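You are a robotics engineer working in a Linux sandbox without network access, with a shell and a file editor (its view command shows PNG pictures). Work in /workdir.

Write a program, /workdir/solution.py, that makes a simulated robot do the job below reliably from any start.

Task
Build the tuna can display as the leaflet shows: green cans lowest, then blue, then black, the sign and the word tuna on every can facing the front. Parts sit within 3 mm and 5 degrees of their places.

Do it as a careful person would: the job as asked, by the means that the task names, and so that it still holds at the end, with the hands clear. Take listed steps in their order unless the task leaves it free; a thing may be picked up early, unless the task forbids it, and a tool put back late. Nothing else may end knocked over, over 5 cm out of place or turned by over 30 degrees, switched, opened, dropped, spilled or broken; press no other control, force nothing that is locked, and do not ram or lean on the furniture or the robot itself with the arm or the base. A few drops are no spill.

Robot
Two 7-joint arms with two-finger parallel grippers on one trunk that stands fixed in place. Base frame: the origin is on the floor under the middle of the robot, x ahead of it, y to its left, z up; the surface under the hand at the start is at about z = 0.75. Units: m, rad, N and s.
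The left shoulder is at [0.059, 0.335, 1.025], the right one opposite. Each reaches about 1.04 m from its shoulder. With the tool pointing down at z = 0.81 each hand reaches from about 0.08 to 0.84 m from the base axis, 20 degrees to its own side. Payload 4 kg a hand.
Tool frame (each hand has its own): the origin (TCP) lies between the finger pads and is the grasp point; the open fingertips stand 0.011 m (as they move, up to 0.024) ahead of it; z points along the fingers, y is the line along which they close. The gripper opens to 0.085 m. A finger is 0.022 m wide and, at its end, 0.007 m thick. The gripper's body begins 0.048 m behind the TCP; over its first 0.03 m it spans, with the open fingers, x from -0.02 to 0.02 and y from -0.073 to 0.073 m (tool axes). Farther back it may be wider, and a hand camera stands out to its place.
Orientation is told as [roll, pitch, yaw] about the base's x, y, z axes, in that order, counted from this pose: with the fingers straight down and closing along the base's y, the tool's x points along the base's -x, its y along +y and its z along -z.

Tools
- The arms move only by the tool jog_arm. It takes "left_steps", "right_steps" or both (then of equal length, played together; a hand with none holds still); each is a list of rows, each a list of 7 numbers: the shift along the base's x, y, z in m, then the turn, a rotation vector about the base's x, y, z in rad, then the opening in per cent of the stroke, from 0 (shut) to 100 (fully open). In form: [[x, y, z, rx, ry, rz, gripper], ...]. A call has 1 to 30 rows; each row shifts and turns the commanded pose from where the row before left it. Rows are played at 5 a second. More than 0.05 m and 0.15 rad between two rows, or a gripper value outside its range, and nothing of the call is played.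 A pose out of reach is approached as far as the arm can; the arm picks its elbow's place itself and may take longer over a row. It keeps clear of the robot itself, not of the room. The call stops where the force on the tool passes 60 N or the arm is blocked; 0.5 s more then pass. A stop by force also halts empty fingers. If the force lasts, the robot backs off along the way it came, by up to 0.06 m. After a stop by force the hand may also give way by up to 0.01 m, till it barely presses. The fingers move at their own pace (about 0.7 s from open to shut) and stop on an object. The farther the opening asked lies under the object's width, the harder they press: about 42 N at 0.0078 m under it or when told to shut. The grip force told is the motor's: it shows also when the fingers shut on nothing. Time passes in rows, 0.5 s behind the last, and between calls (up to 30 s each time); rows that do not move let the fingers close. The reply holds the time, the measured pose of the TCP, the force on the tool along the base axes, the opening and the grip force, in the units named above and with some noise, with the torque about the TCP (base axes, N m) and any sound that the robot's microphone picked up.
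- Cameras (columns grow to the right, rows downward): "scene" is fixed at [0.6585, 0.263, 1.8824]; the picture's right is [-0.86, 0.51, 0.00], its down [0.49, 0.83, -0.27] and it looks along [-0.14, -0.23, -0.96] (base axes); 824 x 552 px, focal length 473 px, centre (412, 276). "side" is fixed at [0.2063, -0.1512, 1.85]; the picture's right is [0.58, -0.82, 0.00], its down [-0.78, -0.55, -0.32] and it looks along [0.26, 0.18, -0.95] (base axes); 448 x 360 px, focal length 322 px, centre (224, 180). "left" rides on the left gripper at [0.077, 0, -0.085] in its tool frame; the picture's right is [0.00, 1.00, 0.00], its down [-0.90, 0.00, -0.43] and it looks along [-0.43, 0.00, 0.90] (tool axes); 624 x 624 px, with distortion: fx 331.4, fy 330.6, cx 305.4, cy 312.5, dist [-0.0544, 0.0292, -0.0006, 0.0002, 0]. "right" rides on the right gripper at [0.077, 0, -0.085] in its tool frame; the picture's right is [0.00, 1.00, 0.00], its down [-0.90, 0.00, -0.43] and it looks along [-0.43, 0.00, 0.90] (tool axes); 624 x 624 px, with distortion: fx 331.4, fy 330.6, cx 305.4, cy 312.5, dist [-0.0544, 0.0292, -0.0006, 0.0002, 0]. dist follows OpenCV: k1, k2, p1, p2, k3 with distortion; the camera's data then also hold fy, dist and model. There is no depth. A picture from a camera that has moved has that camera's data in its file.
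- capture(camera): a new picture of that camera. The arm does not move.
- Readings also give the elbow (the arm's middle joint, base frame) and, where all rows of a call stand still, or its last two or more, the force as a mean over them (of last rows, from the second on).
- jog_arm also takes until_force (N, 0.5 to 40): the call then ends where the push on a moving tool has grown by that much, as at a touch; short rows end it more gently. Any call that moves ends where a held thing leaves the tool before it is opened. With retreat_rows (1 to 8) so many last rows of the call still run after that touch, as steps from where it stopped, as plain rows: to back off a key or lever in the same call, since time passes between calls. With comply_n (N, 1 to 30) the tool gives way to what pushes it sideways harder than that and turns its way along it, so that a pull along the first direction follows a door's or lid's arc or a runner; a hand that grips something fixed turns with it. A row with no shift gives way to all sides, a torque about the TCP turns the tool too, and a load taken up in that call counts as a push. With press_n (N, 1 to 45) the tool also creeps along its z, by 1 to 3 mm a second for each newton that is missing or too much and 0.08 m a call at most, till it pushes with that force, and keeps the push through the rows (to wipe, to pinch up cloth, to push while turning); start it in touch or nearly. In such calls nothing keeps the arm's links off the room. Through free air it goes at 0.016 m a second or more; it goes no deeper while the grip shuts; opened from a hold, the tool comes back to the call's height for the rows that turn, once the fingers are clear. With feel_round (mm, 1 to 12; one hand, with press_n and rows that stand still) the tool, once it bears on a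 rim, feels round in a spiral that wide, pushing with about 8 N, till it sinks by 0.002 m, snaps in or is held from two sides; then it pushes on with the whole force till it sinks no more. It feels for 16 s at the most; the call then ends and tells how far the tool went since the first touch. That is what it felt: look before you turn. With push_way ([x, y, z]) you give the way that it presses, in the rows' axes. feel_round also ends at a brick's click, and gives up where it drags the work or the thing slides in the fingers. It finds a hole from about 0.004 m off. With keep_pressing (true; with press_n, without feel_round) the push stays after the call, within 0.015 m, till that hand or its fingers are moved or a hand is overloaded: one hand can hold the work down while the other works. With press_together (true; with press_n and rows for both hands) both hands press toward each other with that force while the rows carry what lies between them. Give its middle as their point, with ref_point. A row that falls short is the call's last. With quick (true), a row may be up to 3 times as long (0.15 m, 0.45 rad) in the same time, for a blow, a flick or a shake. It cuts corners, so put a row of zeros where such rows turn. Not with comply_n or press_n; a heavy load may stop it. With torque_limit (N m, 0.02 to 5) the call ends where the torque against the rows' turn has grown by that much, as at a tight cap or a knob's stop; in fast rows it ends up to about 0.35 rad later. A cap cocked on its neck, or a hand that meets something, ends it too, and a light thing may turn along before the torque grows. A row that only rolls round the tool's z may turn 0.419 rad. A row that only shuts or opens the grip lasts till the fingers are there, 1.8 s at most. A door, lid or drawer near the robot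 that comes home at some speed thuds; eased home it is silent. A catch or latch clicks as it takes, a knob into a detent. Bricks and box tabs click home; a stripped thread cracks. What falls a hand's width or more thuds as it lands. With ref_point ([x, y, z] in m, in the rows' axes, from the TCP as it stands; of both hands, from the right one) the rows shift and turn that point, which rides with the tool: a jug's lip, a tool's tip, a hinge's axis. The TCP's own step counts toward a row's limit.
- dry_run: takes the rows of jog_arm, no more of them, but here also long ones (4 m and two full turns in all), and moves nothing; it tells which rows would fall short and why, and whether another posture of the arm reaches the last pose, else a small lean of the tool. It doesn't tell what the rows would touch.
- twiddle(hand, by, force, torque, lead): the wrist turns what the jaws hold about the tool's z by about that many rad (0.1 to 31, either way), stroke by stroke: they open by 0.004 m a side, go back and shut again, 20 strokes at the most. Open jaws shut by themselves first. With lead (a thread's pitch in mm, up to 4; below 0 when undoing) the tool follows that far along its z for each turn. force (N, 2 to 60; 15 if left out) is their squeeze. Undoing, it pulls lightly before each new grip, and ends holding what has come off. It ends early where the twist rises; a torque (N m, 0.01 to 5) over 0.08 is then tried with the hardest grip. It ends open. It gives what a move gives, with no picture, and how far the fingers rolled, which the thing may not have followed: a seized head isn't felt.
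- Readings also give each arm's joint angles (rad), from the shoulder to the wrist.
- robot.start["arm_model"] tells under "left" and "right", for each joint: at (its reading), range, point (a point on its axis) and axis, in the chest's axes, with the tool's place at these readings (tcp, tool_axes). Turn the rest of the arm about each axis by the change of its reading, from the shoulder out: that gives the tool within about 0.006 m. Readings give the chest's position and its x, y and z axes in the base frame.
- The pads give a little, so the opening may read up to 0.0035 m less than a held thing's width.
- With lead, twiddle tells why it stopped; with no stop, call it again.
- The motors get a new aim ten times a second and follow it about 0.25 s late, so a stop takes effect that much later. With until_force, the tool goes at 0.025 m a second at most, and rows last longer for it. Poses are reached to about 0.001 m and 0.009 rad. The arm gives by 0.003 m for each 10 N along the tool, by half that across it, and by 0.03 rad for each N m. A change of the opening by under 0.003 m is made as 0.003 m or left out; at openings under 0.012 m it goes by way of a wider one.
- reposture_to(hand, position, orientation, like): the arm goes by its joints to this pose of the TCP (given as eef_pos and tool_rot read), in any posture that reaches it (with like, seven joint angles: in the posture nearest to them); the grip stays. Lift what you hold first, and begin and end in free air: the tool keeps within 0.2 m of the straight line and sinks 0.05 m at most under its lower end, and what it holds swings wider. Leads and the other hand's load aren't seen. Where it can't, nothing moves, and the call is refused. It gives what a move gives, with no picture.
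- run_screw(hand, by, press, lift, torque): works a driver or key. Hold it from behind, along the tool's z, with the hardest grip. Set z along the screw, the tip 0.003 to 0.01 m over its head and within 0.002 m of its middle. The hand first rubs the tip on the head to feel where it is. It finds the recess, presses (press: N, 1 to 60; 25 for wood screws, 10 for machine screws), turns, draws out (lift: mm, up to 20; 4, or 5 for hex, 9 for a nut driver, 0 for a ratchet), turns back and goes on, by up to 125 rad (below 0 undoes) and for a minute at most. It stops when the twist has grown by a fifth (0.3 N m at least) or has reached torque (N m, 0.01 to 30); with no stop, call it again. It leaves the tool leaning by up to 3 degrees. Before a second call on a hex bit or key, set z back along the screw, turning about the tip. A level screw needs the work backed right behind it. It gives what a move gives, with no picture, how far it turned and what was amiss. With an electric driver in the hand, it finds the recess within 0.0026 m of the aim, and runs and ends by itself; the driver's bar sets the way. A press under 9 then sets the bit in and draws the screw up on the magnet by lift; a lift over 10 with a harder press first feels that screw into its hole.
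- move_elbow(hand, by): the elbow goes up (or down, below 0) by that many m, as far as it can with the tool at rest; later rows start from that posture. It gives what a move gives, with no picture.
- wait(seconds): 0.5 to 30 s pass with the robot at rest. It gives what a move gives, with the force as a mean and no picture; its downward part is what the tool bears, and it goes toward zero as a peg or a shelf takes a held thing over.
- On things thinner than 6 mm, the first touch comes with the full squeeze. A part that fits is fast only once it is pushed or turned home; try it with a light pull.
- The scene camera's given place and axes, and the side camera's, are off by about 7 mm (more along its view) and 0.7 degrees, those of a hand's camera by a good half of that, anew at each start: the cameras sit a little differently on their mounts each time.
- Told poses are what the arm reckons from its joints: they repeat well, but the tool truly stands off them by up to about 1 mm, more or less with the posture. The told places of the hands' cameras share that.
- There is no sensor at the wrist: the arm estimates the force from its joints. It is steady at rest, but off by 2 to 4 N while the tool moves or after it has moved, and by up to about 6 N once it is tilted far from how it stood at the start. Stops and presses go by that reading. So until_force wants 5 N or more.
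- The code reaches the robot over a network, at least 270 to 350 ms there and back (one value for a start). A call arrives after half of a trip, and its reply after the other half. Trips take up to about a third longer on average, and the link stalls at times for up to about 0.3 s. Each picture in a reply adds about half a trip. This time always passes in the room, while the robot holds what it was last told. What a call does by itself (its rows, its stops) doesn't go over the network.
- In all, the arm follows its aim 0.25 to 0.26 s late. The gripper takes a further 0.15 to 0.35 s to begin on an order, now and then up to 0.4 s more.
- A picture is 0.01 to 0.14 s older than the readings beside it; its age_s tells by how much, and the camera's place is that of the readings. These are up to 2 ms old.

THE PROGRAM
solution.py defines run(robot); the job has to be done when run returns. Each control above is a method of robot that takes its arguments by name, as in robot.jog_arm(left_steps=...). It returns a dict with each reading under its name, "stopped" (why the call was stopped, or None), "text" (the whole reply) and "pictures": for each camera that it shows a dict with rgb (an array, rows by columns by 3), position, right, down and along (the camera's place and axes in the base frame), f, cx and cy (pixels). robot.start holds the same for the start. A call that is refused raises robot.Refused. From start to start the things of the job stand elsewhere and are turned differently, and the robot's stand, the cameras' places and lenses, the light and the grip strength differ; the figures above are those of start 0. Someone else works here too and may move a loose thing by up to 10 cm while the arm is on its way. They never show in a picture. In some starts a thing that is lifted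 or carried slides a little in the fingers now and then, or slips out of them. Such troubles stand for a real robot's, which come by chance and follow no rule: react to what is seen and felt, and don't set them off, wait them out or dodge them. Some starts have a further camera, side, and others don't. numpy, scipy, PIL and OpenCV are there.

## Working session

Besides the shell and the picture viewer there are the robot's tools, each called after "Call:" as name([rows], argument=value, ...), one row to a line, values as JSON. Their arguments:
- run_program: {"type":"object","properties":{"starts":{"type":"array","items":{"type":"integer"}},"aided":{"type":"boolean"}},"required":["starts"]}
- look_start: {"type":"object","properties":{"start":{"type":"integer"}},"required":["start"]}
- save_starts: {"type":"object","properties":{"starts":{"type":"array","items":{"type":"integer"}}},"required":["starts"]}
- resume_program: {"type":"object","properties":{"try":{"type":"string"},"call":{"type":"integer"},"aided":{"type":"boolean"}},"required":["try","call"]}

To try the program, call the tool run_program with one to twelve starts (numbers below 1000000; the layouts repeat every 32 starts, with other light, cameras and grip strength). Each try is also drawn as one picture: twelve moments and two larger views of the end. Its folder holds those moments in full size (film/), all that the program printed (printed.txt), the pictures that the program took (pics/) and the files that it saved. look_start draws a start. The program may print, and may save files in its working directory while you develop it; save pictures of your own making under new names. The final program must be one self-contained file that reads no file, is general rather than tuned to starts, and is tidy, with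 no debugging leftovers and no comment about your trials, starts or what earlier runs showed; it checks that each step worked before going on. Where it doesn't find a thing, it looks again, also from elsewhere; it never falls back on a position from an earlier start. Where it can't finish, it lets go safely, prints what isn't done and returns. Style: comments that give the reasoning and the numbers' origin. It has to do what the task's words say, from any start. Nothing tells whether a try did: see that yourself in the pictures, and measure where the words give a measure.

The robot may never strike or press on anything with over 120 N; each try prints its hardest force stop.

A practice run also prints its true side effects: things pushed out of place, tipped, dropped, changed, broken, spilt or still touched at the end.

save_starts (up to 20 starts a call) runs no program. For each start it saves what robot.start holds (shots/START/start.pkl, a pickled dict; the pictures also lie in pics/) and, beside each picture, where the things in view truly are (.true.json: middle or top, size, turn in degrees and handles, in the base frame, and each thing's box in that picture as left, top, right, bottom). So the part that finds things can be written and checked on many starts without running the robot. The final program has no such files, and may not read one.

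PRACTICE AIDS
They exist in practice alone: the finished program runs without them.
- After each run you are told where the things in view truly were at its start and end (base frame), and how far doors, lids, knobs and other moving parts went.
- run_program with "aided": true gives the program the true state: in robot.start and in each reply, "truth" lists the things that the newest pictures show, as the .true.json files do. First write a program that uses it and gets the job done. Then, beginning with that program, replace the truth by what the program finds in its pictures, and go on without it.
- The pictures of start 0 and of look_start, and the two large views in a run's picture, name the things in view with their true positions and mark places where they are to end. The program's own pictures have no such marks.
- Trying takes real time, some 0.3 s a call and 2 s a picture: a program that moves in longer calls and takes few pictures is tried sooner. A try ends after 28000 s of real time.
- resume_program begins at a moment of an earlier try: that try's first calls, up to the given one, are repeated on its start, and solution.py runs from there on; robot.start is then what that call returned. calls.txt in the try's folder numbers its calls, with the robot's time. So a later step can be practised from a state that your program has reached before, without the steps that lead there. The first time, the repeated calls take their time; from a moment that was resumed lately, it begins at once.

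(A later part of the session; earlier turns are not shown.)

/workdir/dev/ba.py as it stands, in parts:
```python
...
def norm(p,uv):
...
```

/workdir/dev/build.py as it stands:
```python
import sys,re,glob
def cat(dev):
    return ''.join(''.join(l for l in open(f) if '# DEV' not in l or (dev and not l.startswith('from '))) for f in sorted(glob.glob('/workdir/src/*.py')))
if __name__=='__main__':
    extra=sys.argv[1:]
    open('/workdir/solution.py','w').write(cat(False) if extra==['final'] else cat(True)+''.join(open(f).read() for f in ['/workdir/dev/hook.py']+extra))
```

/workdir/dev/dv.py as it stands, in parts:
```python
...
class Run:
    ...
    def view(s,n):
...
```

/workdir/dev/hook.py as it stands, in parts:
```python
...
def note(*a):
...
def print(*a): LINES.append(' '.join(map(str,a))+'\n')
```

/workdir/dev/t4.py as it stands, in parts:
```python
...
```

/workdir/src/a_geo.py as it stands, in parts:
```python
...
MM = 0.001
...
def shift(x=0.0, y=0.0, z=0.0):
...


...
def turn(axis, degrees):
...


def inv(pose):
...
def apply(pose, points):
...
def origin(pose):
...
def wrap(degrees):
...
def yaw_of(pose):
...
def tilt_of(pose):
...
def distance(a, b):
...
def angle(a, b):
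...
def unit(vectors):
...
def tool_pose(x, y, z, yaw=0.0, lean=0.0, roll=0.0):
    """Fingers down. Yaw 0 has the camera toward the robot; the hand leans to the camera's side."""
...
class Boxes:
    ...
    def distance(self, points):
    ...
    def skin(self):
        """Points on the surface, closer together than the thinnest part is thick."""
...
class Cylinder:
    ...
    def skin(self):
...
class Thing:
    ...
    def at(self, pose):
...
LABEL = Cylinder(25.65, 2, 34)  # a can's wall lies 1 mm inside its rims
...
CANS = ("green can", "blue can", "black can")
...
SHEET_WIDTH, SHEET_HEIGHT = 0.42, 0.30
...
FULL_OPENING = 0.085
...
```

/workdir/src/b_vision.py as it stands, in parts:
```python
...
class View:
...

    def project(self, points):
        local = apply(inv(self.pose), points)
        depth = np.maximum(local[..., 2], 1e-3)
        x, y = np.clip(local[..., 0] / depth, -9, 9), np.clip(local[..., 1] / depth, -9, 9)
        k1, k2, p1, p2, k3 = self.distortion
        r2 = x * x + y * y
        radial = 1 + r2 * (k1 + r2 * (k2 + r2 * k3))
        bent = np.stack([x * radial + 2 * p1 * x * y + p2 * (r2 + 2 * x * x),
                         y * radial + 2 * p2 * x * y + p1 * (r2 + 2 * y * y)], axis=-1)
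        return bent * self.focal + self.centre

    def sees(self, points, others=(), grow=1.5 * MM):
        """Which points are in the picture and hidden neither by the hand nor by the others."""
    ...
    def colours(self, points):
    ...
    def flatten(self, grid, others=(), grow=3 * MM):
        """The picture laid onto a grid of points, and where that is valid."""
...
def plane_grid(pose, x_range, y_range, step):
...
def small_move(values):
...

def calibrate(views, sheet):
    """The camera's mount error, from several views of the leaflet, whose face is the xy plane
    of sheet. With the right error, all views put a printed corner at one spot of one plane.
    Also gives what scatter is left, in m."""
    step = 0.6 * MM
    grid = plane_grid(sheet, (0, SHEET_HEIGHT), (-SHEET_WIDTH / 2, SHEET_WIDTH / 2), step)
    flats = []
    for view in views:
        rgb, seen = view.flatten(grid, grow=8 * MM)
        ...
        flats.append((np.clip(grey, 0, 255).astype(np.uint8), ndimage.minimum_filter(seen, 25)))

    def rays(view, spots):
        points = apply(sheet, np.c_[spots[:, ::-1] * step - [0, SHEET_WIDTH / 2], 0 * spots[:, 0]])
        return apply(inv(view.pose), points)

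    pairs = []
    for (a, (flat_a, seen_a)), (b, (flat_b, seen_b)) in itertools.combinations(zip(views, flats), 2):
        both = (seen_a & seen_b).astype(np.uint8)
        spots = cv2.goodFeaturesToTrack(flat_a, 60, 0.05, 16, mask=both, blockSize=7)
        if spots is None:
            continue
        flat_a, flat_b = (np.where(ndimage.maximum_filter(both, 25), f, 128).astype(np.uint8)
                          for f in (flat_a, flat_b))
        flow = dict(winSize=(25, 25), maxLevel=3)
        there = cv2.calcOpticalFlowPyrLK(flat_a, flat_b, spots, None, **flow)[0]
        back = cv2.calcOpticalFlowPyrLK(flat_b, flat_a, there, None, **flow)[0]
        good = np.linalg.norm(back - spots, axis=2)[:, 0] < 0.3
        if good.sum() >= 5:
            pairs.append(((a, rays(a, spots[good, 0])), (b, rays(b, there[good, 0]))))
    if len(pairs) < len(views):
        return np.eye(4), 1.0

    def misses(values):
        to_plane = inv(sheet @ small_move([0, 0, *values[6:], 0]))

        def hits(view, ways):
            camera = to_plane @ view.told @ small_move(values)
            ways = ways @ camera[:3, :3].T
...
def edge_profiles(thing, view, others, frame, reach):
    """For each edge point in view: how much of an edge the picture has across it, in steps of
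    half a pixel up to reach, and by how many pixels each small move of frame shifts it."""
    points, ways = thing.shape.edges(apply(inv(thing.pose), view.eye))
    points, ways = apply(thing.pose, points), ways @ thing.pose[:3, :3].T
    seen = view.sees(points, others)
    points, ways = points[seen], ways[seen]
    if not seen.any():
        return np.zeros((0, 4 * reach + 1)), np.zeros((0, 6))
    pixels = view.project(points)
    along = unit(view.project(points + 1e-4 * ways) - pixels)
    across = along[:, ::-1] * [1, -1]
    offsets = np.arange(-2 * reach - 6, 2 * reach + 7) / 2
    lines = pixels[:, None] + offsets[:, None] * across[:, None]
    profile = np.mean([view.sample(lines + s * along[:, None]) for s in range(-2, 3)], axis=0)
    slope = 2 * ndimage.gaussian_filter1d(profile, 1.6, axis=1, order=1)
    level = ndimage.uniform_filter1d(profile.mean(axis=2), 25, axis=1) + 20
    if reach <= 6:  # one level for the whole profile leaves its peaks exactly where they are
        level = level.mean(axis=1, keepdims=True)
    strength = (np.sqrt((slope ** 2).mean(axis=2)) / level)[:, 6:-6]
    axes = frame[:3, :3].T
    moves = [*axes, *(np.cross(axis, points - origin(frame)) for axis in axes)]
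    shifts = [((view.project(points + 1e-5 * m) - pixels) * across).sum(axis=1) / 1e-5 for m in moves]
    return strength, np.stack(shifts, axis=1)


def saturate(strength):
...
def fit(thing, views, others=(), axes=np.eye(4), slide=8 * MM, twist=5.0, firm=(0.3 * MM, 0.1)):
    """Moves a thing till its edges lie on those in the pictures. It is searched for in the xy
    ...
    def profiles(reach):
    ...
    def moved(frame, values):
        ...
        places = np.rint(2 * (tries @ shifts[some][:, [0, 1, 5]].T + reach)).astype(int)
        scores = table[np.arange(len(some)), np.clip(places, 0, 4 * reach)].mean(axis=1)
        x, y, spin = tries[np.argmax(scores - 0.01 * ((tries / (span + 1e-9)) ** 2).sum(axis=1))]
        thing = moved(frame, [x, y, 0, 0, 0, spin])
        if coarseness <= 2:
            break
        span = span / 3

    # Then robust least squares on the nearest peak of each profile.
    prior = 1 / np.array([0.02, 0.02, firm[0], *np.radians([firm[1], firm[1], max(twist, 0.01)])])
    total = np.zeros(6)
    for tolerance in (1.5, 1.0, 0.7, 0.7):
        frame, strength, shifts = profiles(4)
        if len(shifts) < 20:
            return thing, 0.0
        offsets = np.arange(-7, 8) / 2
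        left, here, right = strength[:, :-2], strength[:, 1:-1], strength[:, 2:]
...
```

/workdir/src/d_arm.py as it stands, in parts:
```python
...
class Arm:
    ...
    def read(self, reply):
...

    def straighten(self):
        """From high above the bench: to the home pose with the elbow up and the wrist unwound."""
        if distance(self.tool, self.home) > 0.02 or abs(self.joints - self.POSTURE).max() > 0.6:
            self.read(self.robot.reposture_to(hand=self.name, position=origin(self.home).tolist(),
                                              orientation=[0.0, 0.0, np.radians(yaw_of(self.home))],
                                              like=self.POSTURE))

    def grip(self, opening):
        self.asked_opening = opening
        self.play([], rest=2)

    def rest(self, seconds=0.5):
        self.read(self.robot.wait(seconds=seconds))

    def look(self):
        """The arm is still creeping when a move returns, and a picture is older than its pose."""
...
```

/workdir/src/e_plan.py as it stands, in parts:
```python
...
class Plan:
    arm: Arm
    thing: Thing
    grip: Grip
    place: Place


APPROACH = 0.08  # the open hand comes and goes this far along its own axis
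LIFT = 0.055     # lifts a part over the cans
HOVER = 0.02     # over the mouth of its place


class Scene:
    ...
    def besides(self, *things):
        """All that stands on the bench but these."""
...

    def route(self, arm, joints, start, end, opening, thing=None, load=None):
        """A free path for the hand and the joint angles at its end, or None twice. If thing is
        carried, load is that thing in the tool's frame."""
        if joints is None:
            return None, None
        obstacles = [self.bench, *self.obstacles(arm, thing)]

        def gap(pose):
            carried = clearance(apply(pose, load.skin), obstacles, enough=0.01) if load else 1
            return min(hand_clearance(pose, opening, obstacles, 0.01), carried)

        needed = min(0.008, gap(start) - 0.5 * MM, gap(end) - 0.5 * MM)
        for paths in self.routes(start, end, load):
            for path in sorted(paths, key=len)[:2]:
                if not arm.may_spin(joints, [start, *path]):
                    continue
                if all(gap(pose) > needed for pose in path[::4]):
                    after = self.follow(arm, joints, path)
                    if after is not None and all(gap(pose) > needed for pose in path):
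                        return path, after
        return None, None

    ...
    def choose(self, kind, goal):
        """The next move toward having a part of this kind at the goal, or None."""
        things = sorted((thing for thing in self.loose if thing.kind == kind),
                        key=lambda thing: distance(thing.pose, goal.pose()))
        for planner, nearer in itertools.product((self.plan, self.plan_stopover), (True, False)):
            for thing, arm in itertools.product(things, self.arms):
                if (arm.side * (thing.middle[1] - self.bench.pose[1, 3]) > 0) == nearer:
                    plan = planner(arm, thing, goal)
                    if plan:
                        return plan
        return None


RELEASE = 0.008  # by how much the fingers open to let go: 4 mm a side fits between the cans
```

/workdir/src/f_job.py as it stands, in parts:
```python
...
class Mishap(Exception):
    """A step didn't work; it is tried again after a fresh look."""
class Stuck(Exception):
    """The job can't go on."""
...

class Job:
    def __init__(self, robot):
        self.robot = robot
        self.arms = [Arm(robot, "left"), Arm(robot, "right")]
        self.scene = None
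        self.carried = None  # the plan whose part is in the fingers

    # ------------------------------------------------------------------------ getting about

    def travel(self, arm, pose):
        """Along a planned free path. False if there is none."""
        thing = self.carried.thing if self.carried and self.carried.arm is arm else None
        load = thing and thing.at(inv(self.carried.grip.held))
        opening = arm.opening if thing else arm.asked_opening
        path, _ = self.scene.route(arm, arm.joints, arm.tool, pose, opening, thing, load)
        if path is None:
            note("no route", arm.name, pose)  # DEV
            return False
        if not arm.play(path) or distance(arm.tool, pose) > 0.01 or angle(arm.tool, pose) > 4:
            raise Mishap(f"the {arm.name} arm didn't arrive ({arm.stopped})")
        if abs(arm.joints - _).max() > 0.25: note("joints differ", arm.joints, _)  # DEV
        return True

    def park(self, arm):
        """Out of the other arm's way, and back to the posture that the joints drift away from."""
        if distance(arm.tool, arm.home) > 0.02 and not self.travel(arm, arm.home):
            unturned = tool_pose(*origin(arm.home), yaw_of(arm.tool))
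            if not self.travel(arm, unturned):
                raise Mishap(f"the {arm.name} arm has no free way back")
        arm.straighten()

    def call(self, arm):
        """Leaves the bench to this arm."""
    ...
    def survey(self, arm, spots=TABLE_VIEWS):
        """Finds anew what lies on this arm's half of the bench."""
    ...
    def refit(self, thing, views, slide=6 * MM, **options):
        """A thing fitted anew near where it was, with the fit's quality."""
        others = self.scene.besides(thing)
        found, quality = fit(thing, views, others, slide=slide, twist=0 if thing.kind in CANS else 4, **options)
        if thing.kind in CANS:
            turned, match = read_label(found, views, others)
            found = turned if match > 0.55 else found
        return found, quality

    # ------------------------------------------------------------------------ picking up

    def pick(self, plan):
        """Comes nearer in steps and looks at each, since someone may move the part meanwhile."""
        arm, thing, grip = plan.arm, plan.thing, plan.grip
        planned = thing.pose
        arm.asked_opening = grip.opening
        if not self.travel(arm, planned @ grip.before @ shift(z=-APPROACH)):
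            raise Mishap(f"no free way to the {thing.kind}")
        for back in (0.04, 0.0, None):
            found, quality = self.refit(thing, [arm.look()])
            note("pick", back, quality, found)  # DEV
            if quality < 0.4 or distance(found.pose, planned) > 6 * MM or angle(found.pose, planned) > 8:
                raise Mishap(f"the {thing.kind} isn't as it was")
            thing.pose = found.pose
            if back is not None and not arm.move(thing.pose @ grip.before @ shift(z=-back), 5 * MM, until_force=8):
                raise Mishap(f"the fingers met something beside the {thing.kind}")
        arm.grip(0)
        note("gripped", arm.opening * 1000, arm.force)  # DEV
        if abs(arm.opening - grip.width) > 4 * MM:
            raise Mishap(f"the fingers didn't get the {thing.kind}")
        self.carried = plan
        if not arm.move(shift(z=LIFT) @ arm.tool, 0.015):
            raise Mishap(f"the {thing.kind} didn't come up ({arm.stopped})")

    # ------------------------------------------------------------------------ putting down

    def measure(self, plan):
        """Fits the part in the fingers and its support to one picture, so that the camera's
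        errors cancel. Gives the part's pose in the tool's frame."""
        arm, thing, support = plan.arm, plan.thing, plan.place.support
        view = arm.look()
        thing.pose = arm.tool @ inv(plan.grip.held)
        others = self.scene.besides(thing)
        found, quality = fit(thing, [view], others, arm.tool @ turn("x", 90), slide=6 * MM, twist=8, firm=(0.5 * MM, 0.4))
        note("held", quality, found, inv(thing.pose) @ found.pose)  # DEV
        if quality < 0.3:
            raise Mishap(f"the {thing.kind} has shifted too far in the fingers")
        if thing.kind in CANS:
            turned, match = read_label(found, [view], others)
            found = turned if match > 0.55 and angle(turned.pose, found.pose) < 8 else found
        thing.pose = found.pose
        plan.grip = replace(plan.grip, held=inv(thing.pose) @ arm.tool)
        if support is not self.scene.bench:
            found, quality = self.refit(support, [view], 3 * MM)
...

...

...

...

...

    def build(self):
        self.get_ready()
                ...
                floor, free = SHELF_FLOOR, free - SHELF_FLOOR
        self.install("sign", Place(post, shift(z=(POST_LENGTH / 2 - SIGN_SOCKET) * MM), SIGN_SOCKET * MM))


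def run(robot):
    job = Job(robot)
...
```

```bash
cd /workdir && python3 - <<'E'
p='src/b_vision.py';s=open(p).read()
# shared matching helper
old=s[s.index("def calibrate(views, sheet):"):s.index("    def rays(view, spots):")]
new='''def contrast(rgb):
    """A grey picture without its shading."""
    grey = cv2.GaussianBlur(rgb.mean(axis=2), None, 1.0)
    return np.clip(128 * grey / (cv2.GaussianBlur(grey, None, 12) + 1), 0, 255).astype(np.uint8)


def match_corners(a, b, valid, spacing):
    """Corners in the valid part of picture a, and where they are in picture b."""
    spots = cv2.goodFeaturesToTrack(a, 60, 0.05, spacing, mask=valid.astype(np.uint8), blockSize=7)
    if spots is None:
        return np.zeros((2, 0, 2))
    a, b = (np.where(ndimage.maximum_filter(valid, 25), flat, 128).astype(np.uint8) for flat in (a, b))
    flow = dict(winSize=(25, 25), maxLevel=3)
    there = cv2.calcOpticalFlowPyrLK(a, b, spots, None, **flow)[0]
    back = cv2.calcOpticalFlowPyrLK(b, a, there, None, **flow)[0]
    good = np.linalg.norm(back - spots, axis=2)[:, 0] < 0.3
    return np.array([spots[good, 0], there[good, 0]], float)


def calibrate(views, sheet):
    """The camera's mount error, from several views of the leaflet, whose face is the xy plane
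    of sheet. With the right error, all views put a printed corner at one spot of one plane.
    Also gives what scatter is left, in m."""
    step = 0.6 * MM
    grid = plane_grid(sheet, (0, SHEET_HEIGHT), (-SHEET_WIDTH / 2, SHEET_WIDTH / 2), step)
    flats = [view.flatten(grid, grow=8 * MM) for view in views]
    flats = [(contrast(rgb), ndimage.minimum_filter(seen, 25)) for rgb, seen in flats]

'''
s=s.replace(old,new)
old=s[s.index("        both = (seen_a & seen_b)"):s.index("    if len(pairs) < len(views):")]
s=s.replace(old,'''        here, there = match_corners(flat_a, flat_b, seen_a & seen_b, 16)
        if len(here) >= 5:
            pairs.append(((a, rays(a, here)), (b, rays(b, there))))
''')
s=s.replace('''    """For each edge point in view: how much of an edge the picture has across it, in steps of
    half a pixel up to reach, and by how many pixels each small move of frame shifts it."""''','''    """For each edge point in view: how steeply the picture gets brighter across it, in steps of
    half a pixel up to reach, and by how many pixels each small move of frame shifts it."""''')
s=s.replace("    strength = (np.sqrt((slope ** 2).mean(axis=2)) / level)[:, 6:-6]","    strength = np.copysign(np.sqrt((slope ** 2).mean(axis=2)) / level, slope.sum(axis=2))[:, 6:-6]")
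old=s[s.index("    # Then robust least squares"):]
new='''    # Then robust least squares on the nearest peak of each profile. Blur lets bright things look
    # larger and dark ones smaller, by some tenths of a pixel: that is the seventh unknown.
    prior = 1 / np.array([0.02, 0.02, firm[0], *np.radians([firm[1], firm[1], max(twist, 0.01)]), 0.25])
    total = np.zeros(7)
    for tolerance in (1.5, 1.0, 0.7, 0.7):
        frame, slopes, shifts = profiles(4)
        if len(shifts) < 20:
            return thing, 0.0
        offsets = np.arange(-7, 8) / 2
        left, here, right = abs(slopes[:, :-2]), abs(slopes[:, 1:-1]), abs(slopes[:, 2:])
        peaks = (here >= left) & (here > right)
        best = np.argmax(peaks * here * np.exp(-0.5 * (offsets / (1.5 * tolerance)) ** 2), axis=1)
        left, here, right, peak, slope = (values[np.arange(len(best)), best]
                                          for values in (left, here, right, peaks, slopes[:, 1:-1]))
        shifts = np.c_[shifts, -np.sign(slope)]
        miss = (offsets[best] + 0.25 * peak * (right - left) / (2 * here - left - right + 1e-9)
                - shifts[:, 6] * (0.2 + total[6]))
        found = peak * saturate(here)
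        # Neighbouring points share their errors, so that ten count as about one.
        weight = found / (1 + (miss / tolerance) ** 2) ** 2 / (10 * 0.5 ** 2)
        values = np.linalg.solve(shifts.T * weight @ shifts + np.diag(prior ** 2),
                                 shifts.T @ (weight * miss) - prior ** 2 * total)
        total += values
        thing = moved(frame, values)
    fit.bias = 0.2 + total[6]; fit.count = len(miss)  # DEV
    return thing, np.mean(found * (abs(miss) < 1.5))


def track_label(can, before, guess, view):
    """Follows a can's print from the view before into a new one, where the can is near the guess.
    That tells its distance far better than its outline does. Gives the can, or None."""
    step, eye = 0.3 * MM, apply(inv(can.pose), before.eye)

    def wall(spots):
        radians = np.arctan2(eye[1], eye[0]) + (spots[..., 0] - 110) * step / LABEL.radius
        return LABEL.wall(radians, spots[..., 1] * step)

    grid = wall(np.stack(np.meshgrid(np.arange(220), np.arange(126)), axis=-1))
    facing = (unit(eye - grid) * unit(grid * [1, 1, 0])).sum(axis=2)
    valid = (facing > 0.3) & (abs(grid[..., 2] - 18 * MM) < 12 * MM)
    known = contrast(before.colours(apply(can.pose, grid)))
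    for _ in range(3):
        here, there = match_corners(known, contrast(view.colours(apply(guess.pose, grid))), valid, 6)
        if len(here) < 12:
            return None
        pixels = view.project(apply(guess.pose, wall(there)))
        result = optimize.least_squares(
            lambda values: (view.project(apply(guess.pose @ small_move(values), wall(here))) - pixels).ravel(),
            np.zeros(6), loss="cauchy", f_scale=0.3, x_scale=[MM] * 3 + [0.03] * 3)
        guess = guess.at(guess.pose @ small_move(result.x))
    track_label.info = len(here), np.median(abs(result.fun))  # DEV
    return guess if np.median(abs(result.fun)) < 0.4 else None


'''
s=s.replace(old,new)
open(p,'w').write(s)
E
cd dev && sed -i 's/^        print(n,.edge %.2f.%q,f(inv(B)@e.pose@inv(g.pose)@B))/        print(n,"edge %.2f"%q,f(inv(B)@e.pose@inv(g.pose)@B),[(lambda k:k and f(inv(B)@k.pose@inv(g.pose)@B))(track_label(c,V[-1],h,v)) for h in (e,)],track_label.info[0],[track_label(c,V[-1],g.at(shift(z=-d*MM)@g.pose),v) is not None for d in(2,4,6,8)])/; s/print(n,.base %.2f.%q,/print(n,"b%.2f"%fit.bias,"base %.2f"%q,/' t4.py && python3 t4.py
```

```text
multi 0.7078977 [-0.    0.11  0.1 ][ 0.   -0.02 -0.  ]
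115 edge 0.70 [-1.55  0.03  0.46][0.07 0.52 0.  ] ['[-0.16 -0.19  0.  ][-0.05  0.1  -0.01]'] 42 [True, True, False, False]
119 edge 0.78 [-3.65 -0.08  1.02][0.03 1.83 0.01] ['[-0.01 -0.22 -0.19][-0.08  0.16 -0.08]'] 42 [True, True, False, False]
123 edge 0.77 [-3.68 -0.09  1.01][0.01 1.87 0.01] ['[-0.09 -0.31 -0.16][-0.19  0.21 -0.2 ]'] 41 [True, True, False, False]
multi 0.74901235 [0.68 0.36 0.21][-0.  0. -0.]
144 edge 0.60 [-1.68  0.22  0.58][0.11 0.56 0.01] ['[0.19 0.42 0.16][ 0.44 -0.18  0.45]'] 54 [True, True, False, False]
148 edge 0.60 [-3.7   0.17  1.09][0.08 1.11 0.01] ['[0.06 0.5  0.34][ 0.57 -0.38  0.54]'] 49 [True, True, False, False]
152 edge 0.61 [-1.48  0.17  0.54][0.09 0.5  0.01] ['[0.12 0.42 0.31][ 0.55 -0.4   0.34]'] 52 [True, True, False, False]
156 edge 0.62 [ 0.8   0.11 -0.1 ][ 0.04 -0.05 -0.  ] ['[0.01 0.43 0.36][ 0.58 -0.37  0.37]'] 47 [True, True, True, False]
160 edge 0.64 [-2.64  0.25  0.51][ 0.07 -0.95 -0.01] ['[0.03 0.41 0.37][ 0.57 -0.42  0.31]'] 43 [True, True, False, False]
83 b0.20 base 0.90 [-0.77 -0.31  0.04][-0.06 -0.01  0.36] post 0.99 [ 1.45  0.11 61.43][0.25 0.06 0.65]
87 b0.20 base 0.88 [-0.99 -0.29 -0.03][-0.06 -0.03  0.34] post 0.94 [-0.48 -1.03 37.53][-0.14  0.51  0.68]
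91 b0.20 base 0.89 [-0.82 -0.04  0.15][-0.05 -0.03  0.37] post 0.97 [-0.93 -0.79 49.25][-0.18  0.51  0.61]
95 b0.19 base 0.89 [-0.68 -0.   -0.11][-0.06 -0.03  0.35] post 0.96 [-0.31  0.1  48.13][0.2  0.3  0.63]
101 b0.20 base 0.85 [-0.97 -0.28 -0.29][-0.06  0.03  0.35] post 0.98 [ 0.77  0.09 14.34][ 0.04 -0.03  0.65]
115 b-0.08 base 0.79 [-0.37  0.2  -0.12][ 0.   -0.12  0.46] post 0.00 [ 0.62 -0.63 14.12][-0.    0.12  0.54]
119 b0.06 base 0.73 [ 0.07 -0.12  0.09][-0.02 -0.1   0.33] post 0.00 [ 0.18 -0.31 13.91][0.02 0.1  0.67]
123 b-0.00 base 0.75 [-0.08  0.13 -0.1 ][-0.02 -0.11  0.35] post 0.00 [ 0.33 -0.56 14.1 ][0.02 0.11 0.65]
129 b0.20 base 0.76 [-0.01 -0.43 -0.11][-0.03  0.06  0.33] post 0.98 [ 0.32  0.76 14.11][ 0.03 -0.06  0.67]
```

```bash
cd /workdir && python3 - <<'E'
p='src/d_arm.py';s=open(p).read()
old=s[s.index("    def straighten(self):"):s.index("    def grip(self, opening):")]
s=s.replace(old,'''    def straighten(self):
        """From high above the bench: to the home pose with the elbow up and the wrist unwound."""
        if distance(self.tool, self.home) < 0.02 and abs(self.joints - self.POSTURE).max() < 0.4:
            return
        try:
            self.read(self.robot.reposture_to(hand=self.name, position=origin(self.home).tolist(),
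                                              orientation=[0.0, 0.0, np.radians(yaw_of(self.home))],
                                              like=self.POSTURE))
        except self.robot.Refused:  # plans start from the joints as they are, so this will do too
            print("   REFUSED reposture", self.joints)  # DEV
            self.move(tool_pose(*origin(self.home), yaw_of(self.tool)))

''')
open(p,'w').write(s)

p='src/b_vision.py';s=open(p).read()
s=s.replace('''    def project(self, points):''','''    def would_see(self, tool, points, others):
        """Which points this camera would see with the tool at another pose."""
        back = self.tool @ inv(tool)
        return self.sees(apply(back, points), [other.at(back @ other.pose) for other in others], 3 * MM)

    def project(self, points):''')
open(p,'w').write(s)

p='src/e_plan.py';s=open(p).read()
s=s.replace('''RELEASE = 0.008  # by how much the fingers open to let go: 4 mm a side fits between the cans


''','')
s=s.replace('''HOVER = 0.02     # over the mouth of its place
''','''HOVER = 0.02     # over the mouth of its place
RELEASE = 0.008  # by how much the fingers open to let go: 4 mm a side fits between the cans
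''')
s=s.replace("def route(self, arm, joints, start, end, opening, thing=None, load=None):","def route(self, arm, joints, start, end, opening, thing=None, load=None, unwind=False):")
s=s.replace('''        carried, load is that thing in the tool's frame."""''','''        carried, load is that thing in the tool's frame. With unwind, the wrist ends as at home."""''')
s=s.replace('''                    if after is not None and all(gap(pose) > needed for pose in path):
''','''                    if after is None or (unwind and abs(after - arm.POSTURE)[4:].max() > 1.5):
                        continue
                    if all(gap(pose) > needed for pose in path):
''')
s=s.replace("for planner, nearer in itertools.product((self.plan, self.plan_stopover), (True, False)):","for nearer, planner in itertools.product((True, False), (self.plan, self.plan_stopover)):")
s=s.replace('''    grip: Grip
    place: Place

''','''    grip: Grip
    place: Place
    picked: tuple = None  # the part as it stood, and the last view of it there

''')
open(p,'w').write(s)

p='src/f_job.py';s=open(p).read()
s=s.replace("def travel(self, arm, pose):","def travel(self, arm, pose, unwind=False):").replace("pose, opening, thing, load)\n","pose, opening, thing, load, unwind)\n")
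old=s[s.index("        if distance(arm.tool, arm.home) > 0.02 and not"):s.index("        arm.straighten()\n\n    def call")]
s=s.replace(old,'''        unturned = tool_pose(*origin(arm.home), yaw_of(arm.tool))
        if not (distance(arm.tool, arm.home) < 0.02 or self.travel(arm, arm.home, unwind=True)
                or self.travel(arm, unturned)):
            raise Mishap(f"the {arm.name} arm has no free way back")
''')
old=s[s.index("    # ------------------------------------------------------------------------ picking up"):s.index("    def build(self):")]
new='''    # ------------------------------------------------------------------------ picking up

    def pick(self, plan):
        """Comes nearer in steps and looks at each, since someone may move the part meanwhile."""
        arm, thing, grip = plan.arm, plan.thing, plan.grip
        planned, views = thing.pose, []
        arm.asked_opening = grip.opening
        if not self.travel(arm, planned @ grip.before @ shift(z=-APPROACH)):
            raise Mishap(f"no free way to the {thing.kind}")
        for back in (0.04, 0.0, None):
            views.append(arm.look())
            found, quality = self.refit(thing, views[-1:])
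            if quality < 0.4 or distance(found.pose, planned) > 6 * MM or angle(found.pose, planned) > 8:
                note("pick?", back, quality, found)  # DEV
                raise Mishap(f"the {thing.kind} isn't as it was")
            if distance(found.pose, thing.pose) > 2 * MM:
                views = views[-1:]
            thing.pose = found.pose
            if len(views) > 1:  # two views also tell how high the hand truly is
                thing.pose = self.refit(thing, views, 2 * MM, firm=(MM, 0.1))[0].pose
            if back is not None and not arm.move(thing.pose @ grip.before @ shift(z=-back), 5 * MM, until_force=8):
                raise Mishap(f"the fingers met something beside the {thing.kind}")
        note("pick", quality, thing)  # DEV
        plan.picked = thing.at(thing.pose), views[-1]
        arm.grip(0)
        note("gripped", arm.opening * 1000, arm.force)  # DEV
        if abs(arm.opening - grip.width) > 4 * MM:
            raise Mishap(f"the fingers didn't get the {thing.kind}")
        self.carried = plan
        if not arm.move(shift(z=LIFT) @ arm.tool, 0.015):
            raise Mishap(f"the {thing.kind} didn't come up ({arm.stopped})")

    # ------------------------------------------------------------------------ putting down

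    def find_held(self, plan, view):
        """Sets the part's pose from a view of it in the fingers, and gives the tool's pose in
        the part's frame. If the part has slid, the plan's grip is put right."""
        arm, thing = plan.arm, plan.thing
        if arm.opening < plan.grip.width - 6 * MM:
            raise Mishap(f"the {thing.kind} has slipped out of the fingers")
        guess = thing.at(arm.tool @ inv(plan.grip.held))
        found = track_label(*plan.picked, guess, view) if thing.kind in CANS else None
        quality = 9  # DEV
        if found is None:
            found, quality = fit(guess, [view], self.scene.besides(thing), arm.tool @ turn("x", 90),
                                 slide=12 * MM, twist=12, firm=(0.5 * MM, 0.4))
            if quality < 0.35:
                note("held?", quality, found)  # DEV
                raise Mishap(f"the {thing.kind} has shifted too far in the fingers")
            if thing.kind in CANS:
                found = track_label(*plan.picked, found, view) or found
        note("held", quality, found, inv(guess.pose) @ found.pose)  # DEV
        thing.pose = found.pose
        held = inv(thing.pose) @ arm.tool
        if distance(found.pose, guess.pose) > 3 * MM or angle(found.pose, guess.pose) > 3:
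            plan.grip = replace(plan.grip, held=held)
        return held

    def find_place(self, place, views):
        """The place as these views show its support. The base is loose, so all that is built is
        noted as having moved along."""
        support = place.support
        found, quality = fit(support, views, self.scene.besides(support), slide=4 * MM,
                             twist=0 if support.kind == "post" else 3, firm=(MM, 0.2))
        note("support", quality, found, inv(support.pose) @ found.pose)  # DEV
        if quality < 0.35:
            raise Mishap(f"the {support.kind} isn't as it was")
        spin = wrap(yaw_of(found.pose) - yaw_of(support.pose)) if support.kind == "base" else 0
        move = shift(*found.pose[:2, 3]) @ turn("z", spin) @ shift(*-support.pose[:2, 3])
        for thing in self.scene.built:
            thing.pose = move @ thing.pose
        return replace(place, support=found)

    def look_past(self, plan, view):
        """A part over the post hides it. Gives views of the post from nearby, with the hand only
        shifted and not turned, so that the arm's errors stay the same."""
        arm, thing, post = plan.arm, plan.thing, plan.place.support
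        top = post.skin[post.skin[:, 2] > post.skin[:, 2].max() - 0.04]
        views, start = [], arm.tool
        for y in (0.03, -0.03, 0):
            poses = [shift(x, y, z) @ start for x in (-0.04, -0.065, -0.09) for z in (-0.008, -0.04)]
            seen = [view.would_see(pose, top, [thing.at(pose @ inv(plan.grip.held))]).mean() for pose in poses]
            for share, pose in sorted(zip(np.round(seen, 1), poses), key=lambda pair: -pair[0]):
                if len(views) < 2 and share > 0.3 and self.travel(arm, pose):
                    views.append(arm.look())
                    views[-1].hand.append(thing.at(arm.tool @ inv(plan.grip.held)))
                    note("past", share, (origin(pose) - origin(start)) * 1000)  # DEV
                    break
        if not self.travel(arm, start):
            raise Mishap(f"no free way for the {thing.kind}")
        return views

    def align(self, plan, place, nudge):
        """Brings the part to just over the mouth of its place. Part and support are fitted to the
        same picture, so that the camera's errors cancel. The hand always comes from above, since
        the joints stick in small steps to the side."""
        arm, held = plan.arm, inv(plan.thing.pose) @ plan.arm.tool
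        for _ in range(4):
            for height, step in ((12 * MM, 5 * MM), (3 * MM, 3 * MM)):
                arm.move(nudge @ place.pose(place.depth + height) @ held, step, until_force=TOUCH)
            view = arm.look()
            held = self.find_held(plan, view)
            if place.support.kind != "post":
                place = self.find_place(plan.place, [view])
            miss = inv(nudge @ place.pose(place.depth + height)) @ plan.thing.pose
            note("miss", miss)  # DEV
            if np.linalg.norm(miss[:2, 3]) < 0.5 * MM and angle(miss, np.eye(4)) < 1:
                break
        return place, held

    def insert(self, plan):
        """Lowers the part into its place, and checks that it went all the way down. If it didn't,
        it is tried again a little off, mostly along the line of sight, where pictures tell least."""
        arm, thing = plan.arm, plan.thing
        view = arm.look()
        self.find_held(plan, view)
        if plan.place.support.kind == "post":
            views = self.look_past(plan, view)
            thing.pose = shift(z=1) @ thing.pose
            place = self.find_place(plan.place, views)
            self.find_held(plan, arm.look())
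        else:
            place = self.find_place(plan.place, [view])
        for ahead, aside in NUDGES:
            nudge = shift(*apply(turn("z", yaw_of(arm.tool)), [ahead * MM, aside * MM, 0]))
            place, held = self.align(plan, place, nudge)
            # Slowly at the mouth and at the floor: a stop takes effect only after 0.25 s.
            stages = [(place.depth - 5 * MM, 1.5 * MM), (4 * MM, 4 * MM), (-MM, 1.5 * MM)]
            for height, step in stages if place.depth > 0.01 else stages[-1:]:
                target = nudge @ place.pose(height) @ held
                if not arm.move(target, step, until_force=TOUCH, rest=1) or arm.tool[2, 3] > target[2, 3] + 2.5 * MM:
                    break
            note("down", height * 1000, arm.stopped, arm.force, (origin(arm.tool) - origin(target)) * 1000)  # DEV
            self.find_held(plan, arm.look())
            note("seat", inv(place.pose()) @ thing.pose)  # DEV
            if thing.pose[2, 3] - place.pose()[2, 3] < SEATED:
                return place
        raise Mishap(f"the {thing.kind} doesn't go into its place")

    def put(self, plan):
        arm, thing, place = plan.arm, plan.thing, plan.place
        if not self.travel(arm, place.pose(place.depth + HOVER) @ plan.grip.held):
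            raise Mishap(f"no free way for the {thing.kind}")
        if place.support is self.scene.bench:
            held = self.find_held(plan, arm.look())
            arm.move(place.pose(5 * MM) @ held, 4 * MM, until_force=TOUCH)
            arm.move(place.pose(-MM) @ held, 1.5 * MM, until_force=TOUCH)
        else:
            place = self.insert(plan)
        self.let_go(arm)
        thing.pose = place.pose()
        found, quality = self.refit(thing, [arm.look()], 4 * MM)
        miss = inv(place.pose()) @ found.pose
        note("after", quality, found, miss)  # DEV
        if quality < 0.35 or distance(found.pose, place.pose()) > 2.5 * MM or angle(found.pose, place.pose()) > 4:
            print("   BAD?", thing.kind)  # DEV
        thing.pose = found.pose if place.support is self.scene.bench else plan.place.pose()

    def let_go(self, arm):
        arm.grip(min(arm.opening + RELEASE, FULL_OPENING))
        self.carried = None
        arm.move(arm.tool @ shift(z=-APPROACH), 0.015)

    # ------------------------------------------------------------------------ the steps

    def install(self, kind, goal):
        for _ in range(5):
            for arm in self.arms:
                self.park(arm)
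            plan = self.scene.choose(kind, goal)
            if plan is None:
                raise Stuck(f"no way to bring a {kind}")
            note("PLAN", kind, plan.arm.name, plan.place is goal, yaw_of(plan.grip.held), 180 - tilt_of(plan.grip.held))  # DEV
            try:
                self.pick(plan)
                self.put(plan)
            except Mishap as mishap:
                print(mishap)
                if self.carried and plan.arm.opening > 0.01 and not plan.arm.stopped:
                    raise Stuck("dev")
                if self.carried:  # DEV
                    plan.arm.look(); plan.arm.grip(0.085); plan.arm.look(); raise Stuck("dev2")  # DEV
                self.let_go(plan.arm)
                self.survey(plan.arm)
                continue
            if plan.place is goal:
                self.scene.loose.remove(plan.thing)
                self.scene.built.append(plan.thing)
                return plan.thing
        raise Stuck(f"the {kind} won't go to its place")

'''
s=s.replace(old,new)
s=s.replace('''

class Job:''','''
TOUCH = 8         # N; the force reading is off by up to 4 N while the arm moves
SEATED = 2 * MM   # half of a rim's height
NUDGES = [(0, 0), (0, 0), (1.2, 0), (-1.2, 0), (0, 1), (0, -1), (2.4, 0), (-2.4, 0)]  # mm


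class Job:''')
s=s.replace('''SIGN_SOCKET * MM))
''','''SIGN_SOCKET * MM))
        for arm in self.arms:
            self.park(arm)
''')
open(p,'w').write(s)
E
python3 dev/build.py
```

```text
(no output)
```

Call:
run_program(starts=[0], aided=true)

```text
start 0: the program ran to its end; ended at 1129 s after 666 calls; force stops 0; side effects: display sign is still touched; picture: runs/011_start0/film.png
truly, at the start (base frame, m): display base middle [0.558, 0.018, 0.772], turned -96.0 degrees; display post middle [0.718, -0.433, 0.756], turned -101.0 degrees; small sweet corn can middle [0.508, 0.219, 0.769], turned -64.0 degrees; small sweet corn can middle [0.533, 0.336, 0.769], turned -112.0 degrees; small sweet corn can middle [0.61, 0.234, 0.769], turned -121.0 degrees; small sweet corn can middle [0.637, 0.336, 0.769], turned -93.0 degrees; long shelf middle [0.748, 0.364, 0.755], turned -89.0 degrees; small spring water can middle [0.524, -0.197, 0.769], turned 173.0 degrees; small spring water can middle [0.501, -0.27, 0.769], turned 3.0 degrees; small spring water can middle [0.519, -0.391, 0.769], turned -41.0 degrees; short shelf middle [0.729, -0.31, 0.755], turned -90.0 degrees; small hot pepper can middle [0.615, -0.208, 0.769], turned -54.0 degrees; small hot pepper can middle [0.607, -0.328, 0.769], turned -100.0 degrees; display sign middle [0.82, -0.295, 0.775], turned -85.0 degrees; leaflet middle [0.766, 0.01, 0.883], turned -90.0 degrees
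truly, at the end (base frame, m): display base middle [0.558, 0.018, 0.772], turned -96.0 degrees; display post middle [0.59, 0.015, 0.846], turned 85.0 degrees; small sweet corn can middle [0.536, -0.01, 0.783], turned -96.0 degrees; small sweet corn can middle [0.531, -0.07, 0.783], turned -95.0 degrees; small sweet corn can middle [0.543, 0.049, 0.783], turned -95.0 degrees; small sweet corn can middle [0.548, 0.11, 0.783], turned -95.0 degrees; long shelf middle [0.556, 0.017, 0.807], turned -95.0 degrees; small spring water can middle [0.539, 0.019, 0.828], turned -95.0 degrees; small spring water can middle [0.534, -0.041, 0.828], turned -96.0 degrees; small spring water can middle [0.544, 0.079, 0.828], turned -94.0 degrees; short shelf middle [0.555, 0.018, 0.852], turned -95.0 degrees; small hot pepper can middle [0.535, -0.01, 0.873], turned -95.0 degrees; small hot pepper can middle [0.54, 0.048, 0.873], turned -94.0 degrees; display sign middle [0.586, 0.012, 0.953], turned -95.0 degrees; leaflet middle [0.766, 0.01, 0.883], turned -90.0 degrees
l got"}
   EXTRA 639 {'stopped in row 7 (right hand)': "the force on the tool changed by as much as was asked; the commanded pose now lies on the row's line, as far along as the tool got"}
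   EXTRA 651 {'stopped in row 7 (right hand)': "the force on the tool changed by as much as was asked; the commanded pose now lies on the row's line, as far along as the tool got"}
   EXTRA 662 {'stopped in row 7 (right hand)': "the force on the tool changed by as much as was asked; the commanded pose now lies on the row's line, as far along as the tool got"}
the sign doesn't go into its place
Not done: dev
 calls 664 t 1128.4
```

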